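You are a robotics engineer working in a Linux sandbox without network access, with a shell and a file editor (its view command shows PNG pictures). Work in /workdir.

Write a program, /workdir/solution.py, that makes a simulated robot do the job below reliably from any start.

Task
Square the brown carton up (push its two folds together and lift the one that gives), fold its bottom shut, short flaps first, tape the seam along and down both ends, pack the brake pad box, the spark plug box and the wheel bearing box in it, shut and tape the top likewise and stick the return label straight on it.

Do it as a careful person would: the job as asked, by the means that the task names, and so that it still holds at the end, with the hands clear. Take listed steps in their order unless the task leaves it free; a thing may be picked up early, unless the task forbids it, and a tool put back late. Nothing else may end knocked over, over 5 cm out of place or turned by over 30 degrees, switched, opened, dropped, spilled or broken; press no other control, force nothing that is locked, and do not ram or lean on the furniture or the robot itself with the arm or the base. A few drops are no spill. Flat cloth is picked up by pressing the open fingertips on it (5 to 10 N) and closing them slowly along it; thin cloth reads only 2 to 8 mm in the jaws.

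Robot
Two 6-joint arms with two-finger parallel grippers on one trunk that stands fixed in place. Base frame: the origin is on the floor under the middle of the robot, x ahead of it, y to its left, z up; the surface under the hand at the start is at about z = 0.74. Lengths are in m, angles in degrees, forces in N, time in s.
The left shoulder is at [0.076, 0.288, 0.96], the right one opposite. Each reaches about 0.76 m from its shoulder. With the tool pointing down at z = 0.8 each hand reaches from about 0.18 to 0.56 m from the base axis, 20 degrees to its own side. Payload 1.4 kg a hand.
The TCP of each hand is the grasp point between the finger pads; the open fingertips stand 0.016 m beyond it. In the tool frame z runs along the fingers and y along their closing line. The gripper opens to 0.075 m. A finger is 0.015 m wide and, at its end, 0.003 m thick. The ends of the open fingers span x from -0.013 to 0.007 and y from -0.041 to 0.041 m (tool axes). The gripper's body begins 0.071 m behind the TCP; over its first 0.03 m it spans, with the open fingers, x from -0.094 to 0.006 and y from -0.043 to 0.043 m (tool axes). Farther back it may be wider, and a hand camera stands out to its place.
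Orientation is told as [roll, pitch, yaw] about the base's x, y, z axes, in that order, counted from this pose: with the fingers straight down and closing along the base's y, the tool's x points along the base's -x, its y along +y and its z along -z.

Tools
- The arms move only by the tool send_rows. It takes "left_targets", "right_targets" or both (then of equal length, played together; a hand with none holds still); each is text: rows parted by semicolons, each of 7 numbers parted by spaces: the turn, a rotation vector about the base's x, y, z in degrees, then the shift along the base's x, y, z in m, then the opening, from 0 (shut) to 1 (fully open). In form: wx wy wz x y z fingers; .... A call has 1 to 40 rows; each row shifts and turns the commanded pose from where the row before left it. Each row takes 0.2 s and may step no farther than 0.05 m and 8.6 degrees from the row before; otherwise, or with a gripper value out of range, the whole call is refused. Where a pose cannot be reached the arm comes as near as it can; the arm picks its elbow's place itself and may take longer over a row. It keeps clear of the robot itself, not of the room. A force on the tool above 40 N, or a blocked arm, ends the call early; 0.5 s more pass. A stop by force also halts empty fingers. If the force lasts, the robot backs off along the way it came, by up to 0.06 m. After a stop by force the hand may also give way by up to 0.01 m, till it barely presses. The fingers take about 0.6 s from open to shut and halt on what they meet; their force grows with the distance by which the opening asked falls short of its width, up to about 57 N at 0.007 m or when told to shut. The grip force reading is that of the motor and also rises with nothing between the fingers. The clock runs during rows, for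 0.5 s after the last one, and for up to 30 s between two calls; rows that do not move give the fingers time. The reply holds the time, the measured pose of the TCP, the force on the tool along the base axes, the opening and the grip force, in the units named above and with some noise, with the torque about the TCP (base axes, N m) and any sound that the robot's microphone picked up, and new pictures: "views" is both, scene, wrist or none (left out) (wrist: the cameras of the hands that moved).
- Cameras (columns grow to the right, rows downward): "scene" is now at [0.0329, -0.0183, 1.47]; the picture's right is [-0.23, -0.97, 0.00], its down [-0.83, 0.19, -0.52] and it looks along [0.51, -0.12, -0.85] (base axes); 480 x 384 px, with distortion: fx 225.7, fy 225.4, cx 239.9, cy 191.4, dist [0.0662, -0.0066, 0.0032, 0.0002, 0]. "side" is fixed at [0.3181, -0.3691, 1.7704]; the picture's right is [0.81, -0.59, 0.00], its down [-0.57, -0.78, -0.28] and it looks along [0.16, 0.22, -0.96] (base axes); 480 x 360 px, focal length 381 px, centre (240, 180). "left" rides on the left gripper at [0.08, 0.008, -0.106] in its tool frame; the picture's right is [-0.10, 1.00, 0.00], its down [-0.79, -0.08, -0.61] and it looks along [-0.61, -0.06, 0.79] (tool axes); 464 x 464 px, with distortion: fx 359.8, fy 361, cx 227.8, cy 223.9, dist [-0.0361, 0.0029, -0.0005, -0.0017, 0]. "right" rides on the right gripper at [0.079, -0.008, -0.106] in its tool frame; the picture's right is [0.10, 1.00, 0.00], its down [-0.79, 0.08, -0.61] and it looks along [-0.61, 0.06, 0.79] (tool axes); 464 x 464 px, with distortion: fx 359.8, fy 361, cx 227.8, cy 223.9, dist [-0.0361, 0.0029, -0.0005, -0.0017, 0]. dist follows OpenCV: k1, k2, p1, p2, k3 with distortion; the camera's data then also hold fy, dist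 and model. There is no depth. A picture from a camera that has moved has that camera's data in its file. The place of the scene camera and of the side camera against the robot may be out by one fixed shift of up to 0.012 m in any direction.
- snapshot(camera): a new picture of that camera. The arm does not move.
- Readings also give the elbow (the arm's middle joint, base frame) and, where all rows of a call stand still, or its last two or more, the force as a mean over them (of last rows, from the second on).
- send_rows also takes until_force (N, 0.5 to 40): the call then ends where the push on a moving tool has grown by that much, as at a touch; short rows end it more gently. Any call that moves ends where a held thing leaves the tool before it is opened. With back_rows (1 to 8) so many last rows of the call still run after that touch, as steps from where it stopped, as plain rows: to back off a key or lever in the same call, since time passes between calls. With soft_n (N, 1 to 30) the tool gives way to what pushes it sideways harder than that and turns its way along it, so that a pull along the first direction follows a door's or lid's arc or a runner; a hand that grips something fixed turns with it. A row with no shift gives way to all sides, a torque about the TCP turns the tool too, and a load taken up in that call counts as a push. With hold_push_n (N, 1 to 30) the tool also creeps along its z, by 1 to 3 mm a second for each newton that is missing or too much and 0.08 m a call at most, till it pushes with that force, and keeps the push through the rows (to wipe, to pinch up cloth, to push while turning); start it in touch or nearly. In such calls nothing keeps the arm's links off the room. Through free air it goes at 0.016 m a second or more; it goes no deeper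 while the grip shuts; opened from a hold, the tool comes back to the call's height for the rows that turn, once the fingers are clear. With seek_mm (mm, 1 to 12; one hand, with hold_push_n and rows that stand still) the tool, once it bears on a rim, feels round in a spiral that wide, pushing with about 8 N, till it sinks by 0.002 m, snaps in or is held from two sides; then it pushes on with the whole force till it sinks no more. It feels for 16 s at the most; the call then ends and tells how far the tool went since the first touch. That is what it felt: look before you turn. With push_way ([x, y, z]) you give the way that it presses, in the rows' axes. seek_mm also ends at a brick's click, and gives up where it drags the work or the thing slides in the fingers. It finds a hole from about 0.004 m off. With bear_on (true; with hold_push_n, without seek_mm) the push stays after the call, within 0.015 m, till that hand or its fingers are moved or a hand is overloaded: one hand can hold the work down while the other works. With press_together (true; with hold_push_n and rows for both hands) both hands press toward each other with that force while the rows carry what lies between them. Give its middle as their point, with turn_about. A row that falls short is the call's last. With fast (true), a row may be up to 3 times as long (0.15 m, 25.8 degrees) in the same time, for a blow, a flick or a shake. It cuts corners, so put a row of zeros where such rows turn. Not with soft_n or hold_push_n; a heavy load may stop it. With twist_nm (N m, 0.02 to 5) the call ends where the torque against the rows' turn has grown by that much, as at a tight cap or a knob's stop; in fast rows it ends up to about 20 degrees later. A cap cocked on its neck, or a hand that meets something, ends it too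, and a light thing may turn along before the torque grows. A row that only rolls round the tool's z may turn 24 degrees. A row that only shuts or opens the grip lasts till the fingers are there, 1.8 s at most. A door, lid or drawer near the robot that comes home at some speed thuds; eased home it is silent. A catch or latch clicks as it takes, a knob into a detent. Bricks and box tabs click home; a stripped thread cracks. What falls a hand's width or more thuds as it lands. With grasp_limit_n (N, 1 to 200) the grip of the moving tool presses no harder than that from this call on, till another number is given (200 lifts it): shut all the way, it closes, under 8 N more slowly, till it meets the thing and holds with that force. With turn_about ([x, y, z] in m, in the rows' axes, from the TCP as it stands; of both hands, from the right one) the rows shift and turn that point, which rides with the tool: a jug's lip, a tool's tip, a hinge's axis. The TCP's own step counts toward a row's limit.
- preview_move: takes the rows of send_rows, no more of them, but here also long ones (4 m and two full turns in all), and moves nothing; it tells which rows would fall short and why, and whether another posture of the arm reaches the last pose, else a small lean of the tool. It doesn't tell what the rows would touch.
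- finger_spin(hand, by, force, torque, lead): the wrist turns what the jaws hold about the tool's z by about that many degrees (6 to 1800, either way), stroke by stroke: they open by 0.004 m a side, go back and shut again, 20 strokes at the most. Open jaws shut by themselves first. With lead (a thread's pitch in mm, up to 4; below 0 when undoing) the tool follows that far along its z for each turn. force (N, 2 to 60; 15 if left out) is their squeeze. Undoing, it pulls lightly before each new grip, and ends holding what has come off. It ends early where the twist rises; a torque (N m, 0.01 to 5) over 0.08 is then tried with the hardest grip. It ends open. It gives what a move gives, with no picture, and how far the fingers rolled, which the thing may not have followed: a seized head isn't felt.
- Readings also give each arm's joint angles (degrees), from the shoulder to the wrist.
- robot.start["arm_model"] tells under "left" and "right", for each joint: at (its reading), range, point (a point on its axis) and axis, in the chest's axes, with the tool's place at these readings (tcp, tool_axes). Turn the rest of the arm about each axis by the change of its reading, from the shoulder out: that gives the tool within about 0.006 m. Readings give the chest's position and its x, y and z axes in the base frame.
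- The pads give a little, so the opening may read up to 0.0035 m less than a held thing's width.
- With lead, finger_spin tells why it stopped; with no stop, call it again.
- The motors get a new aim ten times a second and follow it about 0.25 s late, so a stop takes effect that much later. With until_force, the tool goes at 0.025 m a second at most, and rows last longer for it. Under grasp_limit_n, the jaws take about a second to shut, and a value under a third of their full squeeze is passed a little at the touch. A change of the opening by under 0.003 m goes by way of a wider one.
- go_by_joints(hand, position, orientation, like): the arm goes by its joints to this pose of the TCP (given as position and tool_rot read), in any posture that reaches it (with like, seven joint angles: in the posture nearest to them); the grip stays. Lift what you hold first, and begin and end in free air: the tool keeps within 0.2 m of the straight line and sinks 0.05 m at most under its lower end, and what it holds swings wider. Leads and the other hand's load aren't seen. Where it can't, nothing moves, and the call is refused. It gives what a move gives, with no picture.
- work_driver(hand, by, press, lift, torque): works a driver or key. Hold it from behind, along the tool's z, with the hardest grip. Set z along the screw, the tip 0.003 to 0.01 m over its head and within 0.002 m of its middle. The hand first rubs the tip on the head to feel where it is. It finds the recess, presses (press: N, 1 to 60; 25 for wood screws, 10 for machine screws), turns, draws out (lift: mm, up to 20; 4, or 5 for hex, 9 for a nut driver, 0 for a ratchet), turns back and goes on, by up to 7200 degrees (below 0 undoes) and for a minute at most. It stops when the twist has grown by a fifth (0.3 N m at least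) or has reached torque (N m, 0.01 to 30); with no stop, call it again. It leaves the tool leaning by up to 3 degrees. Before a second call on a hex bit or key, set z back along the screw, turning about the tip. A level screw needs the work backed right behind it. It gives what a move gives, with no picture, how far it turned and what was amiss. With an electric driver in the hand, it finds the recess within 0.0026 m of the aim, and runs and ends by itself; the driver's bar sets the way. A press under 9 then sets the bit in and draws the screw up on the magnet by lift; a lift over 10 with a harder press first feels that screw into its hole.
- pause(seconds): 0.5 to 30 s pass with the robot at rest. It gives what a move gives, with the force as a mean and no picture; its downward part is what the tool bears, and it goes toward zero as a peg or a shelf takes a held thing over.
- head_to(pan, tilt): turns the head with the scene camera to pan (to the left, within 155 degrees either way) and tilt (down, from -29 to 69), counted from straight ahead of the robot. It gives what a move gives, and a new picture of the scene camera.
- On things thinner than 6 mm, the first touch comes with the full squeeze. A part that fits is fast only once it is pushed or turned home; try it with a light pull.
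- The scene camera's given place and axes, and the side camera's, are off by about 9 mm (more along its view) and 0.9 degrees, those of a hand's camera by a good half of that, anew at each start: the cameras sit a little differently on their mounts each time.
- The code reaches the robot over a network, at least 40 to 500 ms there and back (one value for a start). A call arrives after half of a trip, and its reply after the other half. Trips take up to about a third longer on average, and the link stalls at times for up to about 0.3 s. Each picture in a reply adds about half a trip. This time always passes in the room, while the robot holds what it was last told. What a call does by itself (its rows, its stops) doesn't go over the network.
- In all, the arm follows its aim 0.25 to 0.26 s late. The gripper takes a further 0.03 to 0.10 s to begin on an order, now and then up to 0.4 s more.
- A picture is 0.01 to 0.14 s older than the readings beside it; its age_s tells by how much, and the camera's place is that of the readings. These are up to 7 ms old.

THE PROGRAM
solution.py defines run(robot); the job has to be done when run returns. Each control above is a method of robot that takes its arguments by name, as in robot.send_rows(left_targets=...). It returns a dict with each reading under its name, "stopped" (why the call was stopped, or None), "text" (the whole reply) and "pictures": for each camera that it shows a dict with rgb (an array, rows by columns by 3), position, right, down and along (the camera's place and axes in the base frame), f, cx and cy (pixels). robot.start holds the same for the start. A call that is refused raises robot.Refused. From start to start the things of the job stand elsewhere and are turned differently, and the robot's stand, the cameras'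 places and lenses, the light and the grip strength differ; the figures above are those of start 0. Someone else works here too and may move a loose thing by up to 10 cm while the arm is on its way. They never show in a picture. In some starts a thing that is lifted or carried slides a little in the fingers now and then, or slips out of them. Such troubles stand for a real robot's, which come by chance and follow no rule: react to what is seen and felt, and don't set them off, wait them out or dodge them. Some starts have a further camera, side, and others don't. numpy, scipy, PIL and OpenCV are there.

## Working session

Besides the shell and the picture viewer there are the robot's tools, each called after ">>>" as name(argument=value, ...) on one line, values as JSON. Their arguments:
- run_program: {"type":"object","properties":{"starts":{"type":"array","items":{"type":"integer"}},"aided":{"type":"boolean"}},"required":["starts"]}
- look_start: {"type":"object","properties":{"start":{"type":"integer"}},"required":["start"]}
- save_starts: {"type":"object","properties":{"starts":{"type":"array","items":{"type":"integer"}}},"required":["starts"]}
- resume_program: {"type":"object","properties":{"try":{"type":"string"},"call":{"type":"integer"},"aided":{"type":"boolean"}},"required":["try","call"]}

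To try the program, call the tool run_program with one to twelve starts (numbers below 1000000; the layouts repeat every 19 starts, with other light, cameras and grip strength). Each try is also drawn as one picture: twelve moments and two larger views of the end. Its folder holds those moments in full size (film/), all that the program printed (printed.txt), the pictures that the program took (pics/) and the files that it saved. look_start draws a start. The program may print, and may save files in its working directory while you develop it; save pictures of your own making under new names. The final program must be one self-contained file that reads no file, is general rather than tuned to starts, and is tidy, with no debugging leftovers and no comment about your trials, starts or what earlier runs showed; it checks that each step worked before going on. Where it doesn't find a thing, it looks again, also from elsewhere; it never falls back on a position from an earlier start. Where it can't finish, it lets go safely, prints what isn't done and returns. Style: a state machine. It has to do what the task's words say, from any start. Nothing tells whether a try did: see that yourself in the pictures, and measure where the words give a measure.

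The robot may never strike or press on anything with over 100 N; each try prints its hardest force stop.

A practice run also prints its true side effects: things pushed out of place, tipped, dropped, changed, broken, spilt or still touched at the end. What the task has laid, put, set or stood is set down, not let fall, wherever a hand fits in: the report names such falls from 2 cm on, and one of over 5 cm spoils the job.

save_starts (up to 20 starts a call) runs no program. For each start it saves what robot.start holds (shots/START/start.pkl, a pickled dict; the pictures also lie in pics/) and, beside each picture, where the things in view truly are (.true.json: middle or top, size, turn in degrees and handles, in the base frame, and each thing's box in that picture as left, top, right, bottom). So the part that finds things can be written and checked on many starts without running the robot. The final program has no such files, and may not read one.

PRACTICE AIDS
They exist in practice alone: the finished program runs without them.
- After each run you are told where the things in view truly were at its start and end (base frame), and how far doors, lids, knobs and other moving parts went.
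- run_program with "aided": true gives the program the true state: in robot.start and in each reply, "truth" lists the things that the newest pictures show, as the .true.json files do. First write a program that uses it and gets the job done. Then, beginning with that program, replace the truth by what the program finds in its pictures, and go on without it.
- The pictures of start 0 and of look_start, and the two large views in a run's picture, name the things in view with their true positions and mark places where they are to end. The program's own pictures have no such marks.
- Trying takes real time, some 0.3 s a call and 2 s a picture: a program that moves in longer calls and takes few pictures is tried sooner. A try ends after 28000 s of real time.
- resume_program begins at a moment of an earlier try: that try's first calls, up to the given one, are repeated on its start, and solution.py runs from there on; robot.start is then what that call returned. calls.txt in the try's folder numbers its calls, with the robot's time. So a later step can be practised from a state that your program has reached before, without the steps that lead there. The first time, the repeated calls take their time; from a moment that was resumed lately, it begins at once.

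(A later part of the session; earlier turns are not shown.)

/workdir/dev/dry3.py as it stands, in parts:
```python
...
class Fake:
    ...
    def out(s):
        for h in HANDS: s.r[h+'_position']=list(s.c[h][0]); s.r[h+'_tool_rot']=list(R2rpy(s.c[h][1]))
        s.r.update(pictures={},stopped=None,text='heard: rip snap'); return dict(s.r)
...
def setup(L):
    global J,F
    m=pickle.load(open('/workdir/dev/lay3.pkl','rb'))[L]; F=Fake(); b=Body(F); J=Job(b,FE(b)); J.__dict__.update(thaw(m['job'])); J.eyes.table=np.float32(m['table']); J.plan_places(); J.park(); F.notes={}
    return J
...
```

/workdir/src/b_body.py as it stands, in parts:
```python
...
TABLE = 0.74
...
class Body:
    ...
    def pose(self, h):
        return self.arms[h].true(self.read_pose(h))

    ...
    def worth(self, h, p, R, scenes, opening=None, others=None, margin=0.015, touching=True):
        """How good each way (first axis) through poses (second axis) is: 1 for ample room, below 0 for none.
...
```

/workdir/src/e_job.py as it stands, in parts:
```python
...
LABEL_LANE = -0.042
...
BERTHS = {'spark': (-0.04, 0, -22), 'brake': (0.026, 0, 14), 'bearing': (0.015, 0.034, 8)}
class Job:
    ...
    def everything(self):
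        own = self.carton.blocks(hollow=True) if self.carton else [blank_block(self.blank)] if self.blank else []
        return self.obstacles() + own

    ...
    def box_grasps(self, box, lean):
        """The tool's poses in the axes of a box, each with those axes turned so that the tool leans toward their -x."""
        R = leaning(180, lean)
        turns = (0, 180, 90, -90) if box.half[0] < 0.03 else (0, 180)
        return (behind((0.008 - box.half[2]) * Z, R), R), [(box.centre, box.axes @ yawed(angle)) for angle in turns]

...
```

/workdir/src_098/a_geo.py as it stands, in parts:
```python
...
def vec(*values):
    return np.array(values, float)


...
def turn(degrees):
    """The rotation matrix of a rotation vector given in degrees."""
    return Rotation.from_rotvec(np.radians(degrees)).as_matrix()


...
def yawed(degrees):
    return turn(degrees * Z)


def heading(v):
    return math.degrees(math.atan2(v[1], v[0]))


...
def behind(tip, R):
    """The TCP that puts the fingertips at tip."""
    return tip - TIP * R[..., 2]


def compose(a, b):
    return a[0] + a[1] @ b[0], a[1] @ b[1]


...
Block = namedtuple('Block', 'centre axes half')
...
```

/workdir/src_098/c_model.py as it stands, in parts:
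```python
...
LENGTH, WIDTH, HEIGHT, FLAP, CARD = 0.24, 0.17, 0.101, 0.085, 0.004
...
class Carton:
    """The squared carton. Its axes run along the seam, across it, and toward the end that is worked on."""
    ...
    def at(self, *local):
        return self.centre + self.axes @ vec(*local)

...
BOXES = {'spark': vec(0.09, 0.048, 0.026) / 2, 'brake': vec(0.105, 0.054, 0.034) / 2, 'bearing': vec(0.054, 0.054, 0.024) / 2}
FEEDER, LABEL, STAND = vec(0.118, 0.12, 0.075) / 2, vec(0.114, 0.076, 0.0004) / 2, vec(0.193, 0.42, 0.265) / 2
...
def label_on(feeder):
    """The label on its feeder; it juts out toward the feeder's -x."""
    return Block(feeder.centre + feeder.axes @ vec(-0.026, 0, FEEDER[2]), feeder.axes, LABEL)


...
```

View /workdir/v/a.png

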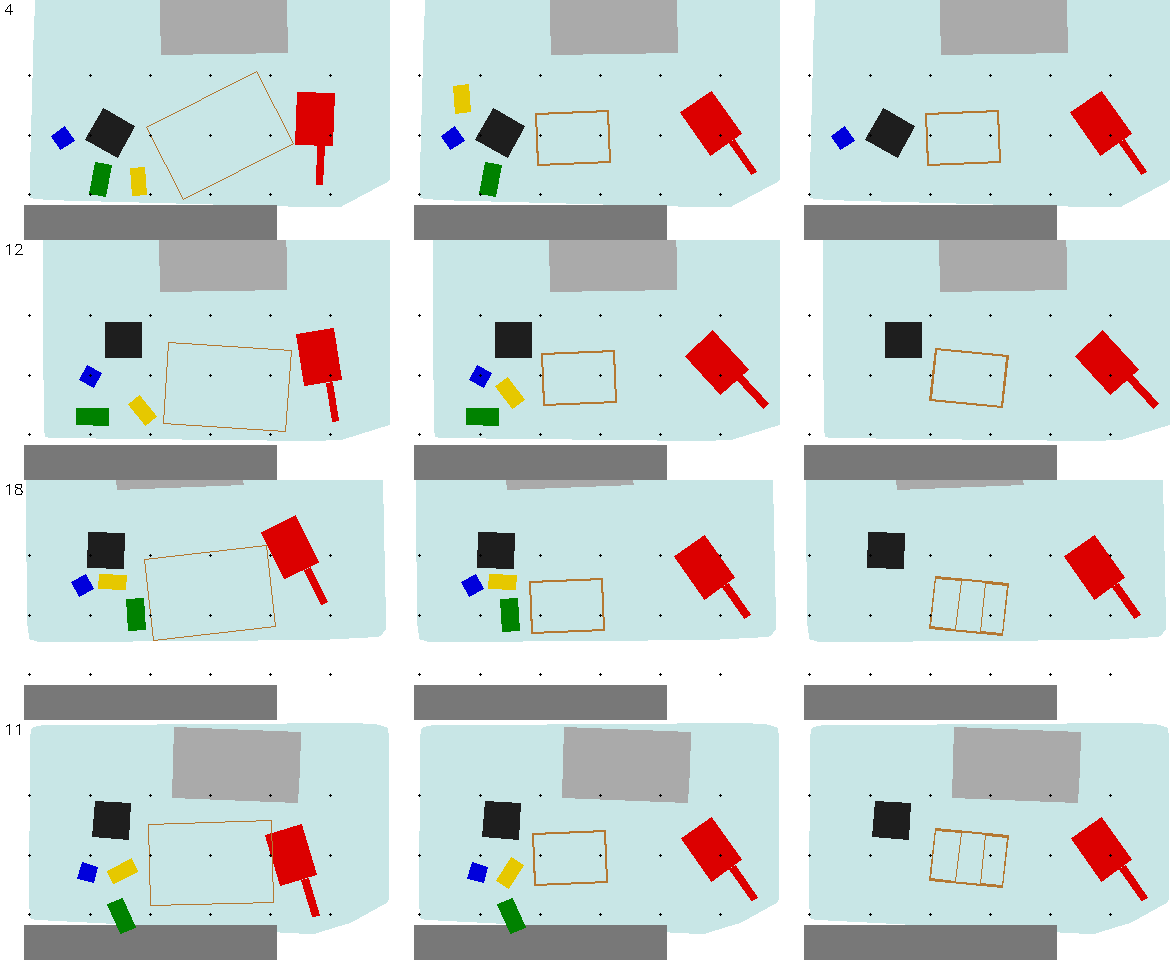

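```bash
cd /workdir && cat > /tmp/t.py <<'E'
import sys
exec(open('/workdir/dev/dry3.py').read())
J=setup(1); body=J.body; J.things={}
for wx in (0.37,0.39,0.41,0.43,0.45):
  for y,t in ((-0.09,92),(-0.11,88)):
    carton=Carton(vec(wx,y,TABLE+HEIGHT/2+.004),yawed(t),legs=False); J.carton=carton; blocks=J.everything(); out=[]
    for name,(lane,floor,tilt) in BERTHS.items():
        half=BOXES[name]; axes=carton.axes@turn(tilt*X); opening=(2*half[1]+0.008)/0.075; o=[]
        for lean in (20,24,28,32,36):
            grasp=J.box_grasps(Block(0*Z,np.eye(3),half),lean)[0]
            berths=[compose((carton.at(station,lane,0.008-HEIGHT/2+floor+np.abs(axes[2])@half),axes),grasp) for station in (-0.025,-0.035,-0.045,-0.055)]
            w=body.worth('left',*(np.array([[pose[k]] for pose in berths]) for k in (0,1)),[blocks],opening,margin=0.008); o.append(w.max())
        out.append('%s %s'%(name,np.round(o,1)))
    print(wx,y,*out)
def label_pinch(axes,dip,flip,skew=0):
    return axes@turn(dip*Y)@yawed(skew)@np.column_stack([flip*Y,flip*Z,X])
for L in range(19):
    J=setup(L); body=J.body; label=label_on(J.things['feeder']); J.things={k:v for k,v in J.things.items() if k not in BOXES}
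    x,y,t=J.places['taping']; J.carton=Carton(vec(x,y,TABLE+HEIGHT/2+.004),yawed(t),[90]*4,legs=False); res={}
    for dip in (30,40,50):
      for skew in (0,-20,20,-40,40,-55,55):
        ws=[]
        for flip in (1,-1):
            R=label_pinch(label.axes,dip,flip,skew); way=[(behind(label.centre+label.axes@vec(0.017-LABEL[0]-back,0,-0.002),R),R) for back in (0,0.05)]
            R=label_pinch(J.carton.axes@yawed(180),30,flip,skew); way+=[(behind(J.carton.at(s,LABEL_LANE,HEIGHT/2+CARD+.006),R),R) for s in (.04,.1)]
            W=[body.worth('left',*(np.array([[pose[k] for pose in w]]) for k in (0,1)),[J.everything()]*2,0.35,margin=0.008)[0] for w in (way[:2],way[2:])]
            ws.append((min(W),W))
        res[dip,skew]=max(ws)[1]
    good=[k for k,v in res.items() if min(v)>.6]
    print(L,label.centre.round(2),round(heading(label.axes[:,0])),good[:5] if good[:1]==[(30,0)] else {k:np.round(v,1).tolist() for k,v in res.items() if v[0]>0})
E
OMP_NUM_THREADS=1 python3 /tmp/t.py
```

```text
0.37 -0.09 spark [0.9 0.8 0.7 0.7 0.5] brake [0.3 0.5 0.7 0.7 0.6] bearing [1.  1.  1.  1.  0.7]
0.37 -0.11 spark [0.9 0.8 0.7 0.7 0.5] brake [-0.2  0.1  0.3  0.4  0.5] bearing [0.8 1.  1.  1.  0.7]
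0.39 -0.09 spark [0.9 0.8 0.7 0.7 0.5] brake [-0.   0.3  0.4  0.5  0.6] bearing [0.9 1.  1.  1.  0.7]
0.39 -0.11 spark [0.9 0.8 0.7 0.7 0.5] brake [-4.9 -0.3  0.1  0.2  0.3] bearing [-0.5  0.6  1.   1.   0.7]
0.41 -0.09 spark [0.9 0.8 0.7 0.7 0.5] brake [-0.5 -0.   0.2  0.3  0.4] bearing [-0.5  1.   1.   1.   0.7]
0.41 -0.11 spark [0.9 0.8 0.7 0.7 0.5] brake [-7.  -5.  -0.7 -0.   0. ] bearing [-6.3 -1.2  0.6  1.   0.7]
0.43 -0.09 spark [0.9 0.8 0.7 0.7 0.5] brake [-6.7 -1.2 -0.1  0.1  0.2] bearing [-6.  -1.2  0.6  1.   0.7]
0.43 -0.11 spark [0.9 0.8 0.7 0.7 0.5] brake [-9.2 -7.2 -5.2 -1.3 -0.2] bearing [-8.4 -6.4 -1.9 -0.   0.7]
0.45 -0.09 spark [0.9 0.8 0.7 0.7 0.5] brake [-8.9 -6.9 -4.9 -0.2 -0.1] bearing [-8.2 -6.2 -1.9 -0.   0.7]
0.45 -0.11 spark [0.9 0.8 0.7 0.7 0.5] brake [-11.3  -9.4  -7.4  -5.5  -1.8] bearing [-10.5  -8.6  -6.7  -2.5  -0.5]
0 [ 0.57 -0.02  0.82] -1 {(30, -40): [0.2, -1.6], (30, -55): [0.5, -2.0], (40, -40): [0.2, -1.6], (40, -55): [0.1, -2.0], (50, -40): [1.0, -1.6]}
1 [0.52 0.13 0.82] -1 {(30, 0): [1.0, -0.7], (30, -20): [1.0, -1.0], (30, 20): [1.0, -2.0], (30, -40): [1.0, -1.6], (30, -55): [0.5, -2.0], (40, 0): [1.0, -0.7], (40, -20): [1.0, -1.0], (40, 20): [1.0, -2.0], (40, -40): [1.0, -1.6], (40, -55): [0.1, -2.0], (50, 0): [0.9, -0.7], (50, -20): [1.0, -1.0], (50, 20): [1.0, -2.0], (50, -40): [1.0, -1.6], (50, 40): [0.2, -2.0]}
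2 [0.49 0.1  0.82] 4 {(30, 0): [1.0, -0.7], (30, -20): [1.0, -1.0], (30, -40): [0.6, -1.6], (30, -55): [0.3, -2.0], (40, 0): [1.0, -0.7], (40, -20): [1.0, -1.0], (40, -40): [1.0, -1.6], (40, -55): [0.1, -2.0], (50, 0): [1.0, -0.7], (50, -20): [1.0, -1.0], (50, -40): [1.0, -1.6]}
3 [0.59 0.05 0.82] 0 {(30, 0): [0.7, -0.7], (30, -20): [1.0, -1.0], (30, -40): [1.0, -1.6], (30, -55): [0.5, -2.0], (40, 0): [0.3, -0.7], (40, -20): [1.0, -1.0], (40, -40): [1.0, -1.6], (40, -55): [0.1, -2.0], (50, 0): [1.0, -0.7], (50, -20): [1.0, -1.0], (50, -40): [1.0, -1.6]}
4 [0.38 0.15 0.82] -30 {(30, -20): [0.4, -2.0], (30, -40): [1.0, -2.0], (30, -55): [0.5, -2.0], (40, -20): [1.0, -2.0], (40, -40): [1.0, -2.0], (40, -55): [0.1, -2.0], (50, 0): [0.6, -0.7], (50, -20): [0.6, -1.0], (50, 20): [0.2, -1.0], (50, -40): [1.0, -2.0], (50, 40): [0.3, -1.6]}
5 [0.47 0.09 0.82] -15 {(30, 0): [1.0, -0.7], (30, -20): [1.0, -1.0], (30, 20): [0.7, -1.0], (30, -40): [1.0, -1.6], (30, -55): [0.5, -2.0], (40, 0): [1.0, -0.7], (40, -20): [1.0, -1.0], (40, 20): [0.5, -1.0], (40, -40): [1.0, -1.6], (40, -55): [0.1, -2.0], (50, 0): [1.0, -0.7], (50, -20): [1.0, -1.0], (50, 20): [0.4, -1.0], (50, -40): [1.0, -1.6], (50, 40): [0.2, -2.0]}
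6 [0.58 0.13 0.82] -1 {(30, 0): [1.0, -0.7], (30, -20): [1.0, -1.0], (30, 20): [0.3, -1.0], (30, -40): [1.0, -1.6], (30, -55): [0.5, -2.0], (40, 0): [1.0, -0.7], (40, -20): [1.0, -1.0], (40, 20): [1.0, -2.0], (40, -40): [1.0, -1.6], (40, 40): [1.0, -2.0], (40, -55): [0.1, -2.0], (50, 0): [1.0, -0.7], (50, -20): [1.0, -1.0], (50, 20): [1.0, -2.0], (50, -40): [1.0, -1.6], (50, 40): [1.0, -2.0]}
7 [ 0.58 -0.01  0.82] -12 {(30, 0): [1.0, -0.7], (30, -20): [1.0, -1.0], (30, -40): [1.0, -1.6], (30, -55): [0.5, -2.0], (40, 0): [1.0, -0.7], (40, -20): [1.0, -1.0], (40, -40): [1.0, -1.6], (40, -55): [0.1, -2.0], (50, 0): [1.0, -0.7], (50, -20): [1.0, -1.0], (50, -40): [1.0, -1.6]}
8 [0.6  0.18 0.82] 7 {(30, 0): [1.0, -0.7], (30, -20): [1.0, -1.0], (30, 20): [1.0, -2.0], (30, -40): [1.0, -1.6], (30, 40): [1.0, -2.0], (30, -55): [0.5, -2.0], (40, 0): [1.0, -0.7], (40, -20): [1.0, -1.0], (40, 20): [1.0, -2.0], (40, -40): [1.0, -1.6], (40, 40): [1.0, -2.0], (40, -55): [0.1, -2.0], (50, 0): [0.9, -0.7], (50, -20): [1.0, -1.0], (50, 20): [1.0, -2.0], (50, -40): [1.0, -1.6]}
9 [0.62 0.14 0.82] 15 {(30, 0): [1.0, -0.7], (30, -20): [1.0, -1.0], (30, 20): [1.0, -2.0], (30, -40): [1.0, -1.6], (30, -55): [0.5, -2.0], (40, 0): [1.0, -0.7], (40, -20): [1.0, -1.0], (40, 20): [1.0, -2.0], (40, -40): [1.0, -1.6], (40, -55): [0.1, -2.0], (50, 0): [1.0, -0.7], (50, -20): [1.0, -1.0], (50, 20): [1.0, -2.0], (50, -40): [1.0, -1.6]}
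10 [0.65 0.08 0.82] 20 {(30, 0): [1.0, -0.7], (30, -20): [1.0, -1.0], (30, -40): [1.0, -1.6], (30, -55): [0.5, -2.0], (40, 0): [1.0, -0.7], (40, -20): [1.0, -1.0], (40, -40): [1.0, -1.6], (40, -55): [0.1, -2.0], (50, 0): [1.0, -0.7], (50, -20): [1.0, -1.0], (50, -40): [1.0, -1.6], (50, -55): [1.0, -2.3]}
11 [0.49 0.13 0.82] -4 {(30, 0): [1.0, -0.7], (30, -20): [1.0, -1.0], (30, 20): [1.0, -2.0], (30, -40): [0.5, -1.6], (30, -55): [0.5, -2.0], (40, 0): [1.0, -0.7], (40, -20): [1.0, -1.0], (40, 20): [1.0, -2.0], (40, -40): [1.0, -1.6], (40, -55): [0.1, -2.0], (50, 0): [1.0, -0.7], (50, -20): [1.0, -1.0], (50, 20): [1.0, -2.0], (50, -40): [1.0, -1.6], (50, 40): [0.2, -2.0]}
12 [0.49 0.09 0.82] 1 {(30, 0): [0.2, -0.7], (30, -20): [1.0, -1.0], (30, -40): [0.6, -1.6], (30, -55): [0.5, -2.0], (40, 0): [1.0, -0.7], (40, -20): [1.0, -1.0], (40, -40): [1.0, -1.6], (40, -55): [0.1, -2.0], (50, 0): [1.0, -0.7], (50, -20): [1.0, -1.0], (50, -40): [1.0, -1.6]}
13 [0.65 0.12 0.82] -16 {(30, 0): [1.0, -0.7], (30, -20): [1.0, -1.0], (30, 20): [1.0, -1.0], (30, -40): [1.0, -1.6], (30, 40): [1.0, -1.6], (30, -55): [0.5, -2.0], (40, 0): [1.0, -0.7], (40, -20): [1.0, -1.0], (40, 20): [1.0, -1.0], (40, -40): [1.0, -1.6], (40, 40): [1.0, -1.6], (40, -55): [0.1, -2.0], (40, 55): [0.1, -2.2], (50, 0): [1.0, -0.7], (50, -20): [1.0, -1.0], (50, 20): [1.0, -1.0], (50, -40): [1.0, -1.6], (50, 40): [1.0, -1.6], (50, -55): [0.4, -5.0]}
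14 [0.59 0.17 0.82] -1 {(30, 0): [1.0, -0.7], (30, -20): [1.0, -1.0], (30, 20): [1.0, -1.0], (30, -40): [1.0, -1.6], (30, 40): [1.0, -2.0], (30, -55): [0.5, -2.0], (30, 55): [0.3, -2.2], (40, 0): [1.0, -0.7], (40, -20): [1.0, -1.0], (40, 20): [0.9, -1.0], (40, -40): [1.0, -1.6], (40, 40): [1.0, -2.0], (40, -55): [0.1, -2.0], (50, 0): [1.0, -0.7], (50, -20): [1.0, -1.0], (50, 20): [0.7, -1.0], (50, -40): [1.0, -1.6], (50, 40): [1.0, -2.0]}
15 [0.53 0.07 0.82] -14 {(30, 0): [1.0, -0.7], (30, -20): [1.0, -1.0], (30, -40): [1.0, -1.6], (30, -55): [0.5, -2.0], (40, 0): [1.0, -0.7], (40, -20): [1.0, -1.0], (40, 20): [0.8, -1.0], (40, -40): [1.0, -1.6], (40, -55): [0.1, -2.0], (50, 0): [1.0, -0.7], (50, -20): [1.0, -1.0], (50, 20): [0.7, -1.0], (50, -40): [1.0, -1.6]}
16 [0.38 0.26 0.82] 0 {(40, 20): [0.9, -2.0], (40, -40): [1.0, -2.0], (40, 40): [1.0, -2.0], (40, -55): [0.1, -2.0], (40, 55): [0.1, -2.2], (50, 0): [0.2, -0.7], (50, -20): [0.4, -2.0], (50, 20): [0.2, -1.0], (50, -40): [0.3, -1.6], (50, 40): [1.0, -2.0]}
17 [0.65 0.19 0.82] -11 {(30, 0): [1.0, -0.7], (30, -20): [1.0, -1.0], (30, 20): [1.0, -1.0], (30, -40): [1.0, -1.6], (30, 40): [1.0, -1.6], (30, -55): [0.5, -2.0], (30, 55): [0.5, -2.2], (40, 0): [1.0, -0.7], (40, -20): [1.0, -1.0], (40, 20): [1.0, -1.0], (40, -40): [1.0, -1.6], (40, 40): [1.0, -1.6], (40, -55): [0.1, -2.0], (40, 55): [0.1, -2.2], (50, 0): [1.0, -0.7], (50, -20): [1.0, -1.0], (50, 20): [1.0, -1.0], (50, -40): [1.0, -1.6], (50, 40): [1.0, -1.6]}
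18 [0.59 0.15 0.82] -2 {(30, 0): [1.0, -0.7], (30, -20): [1.0, -1.0], (30, 20): [0.9, -1.0], (30, -40): [1.0, -1.6], (30, -55): [0.5, -2.0], (40, 0): [1.0, -0.7], (40, -20): [1.0, -1.0], (40, 20): [0.6, -1.0], (40, -40): [1.0, -1.6], (40, 40): [0.7, -2.0], (40, -55): [0.1, -2.0], (50, 0): [1.0, -0.7], (50, -20): [1.0, -1.0], (50, 20): [0.5, -1.0], (50, -40): [1.0, -1.6], (50, 40): [1.0, -2.0]}
```

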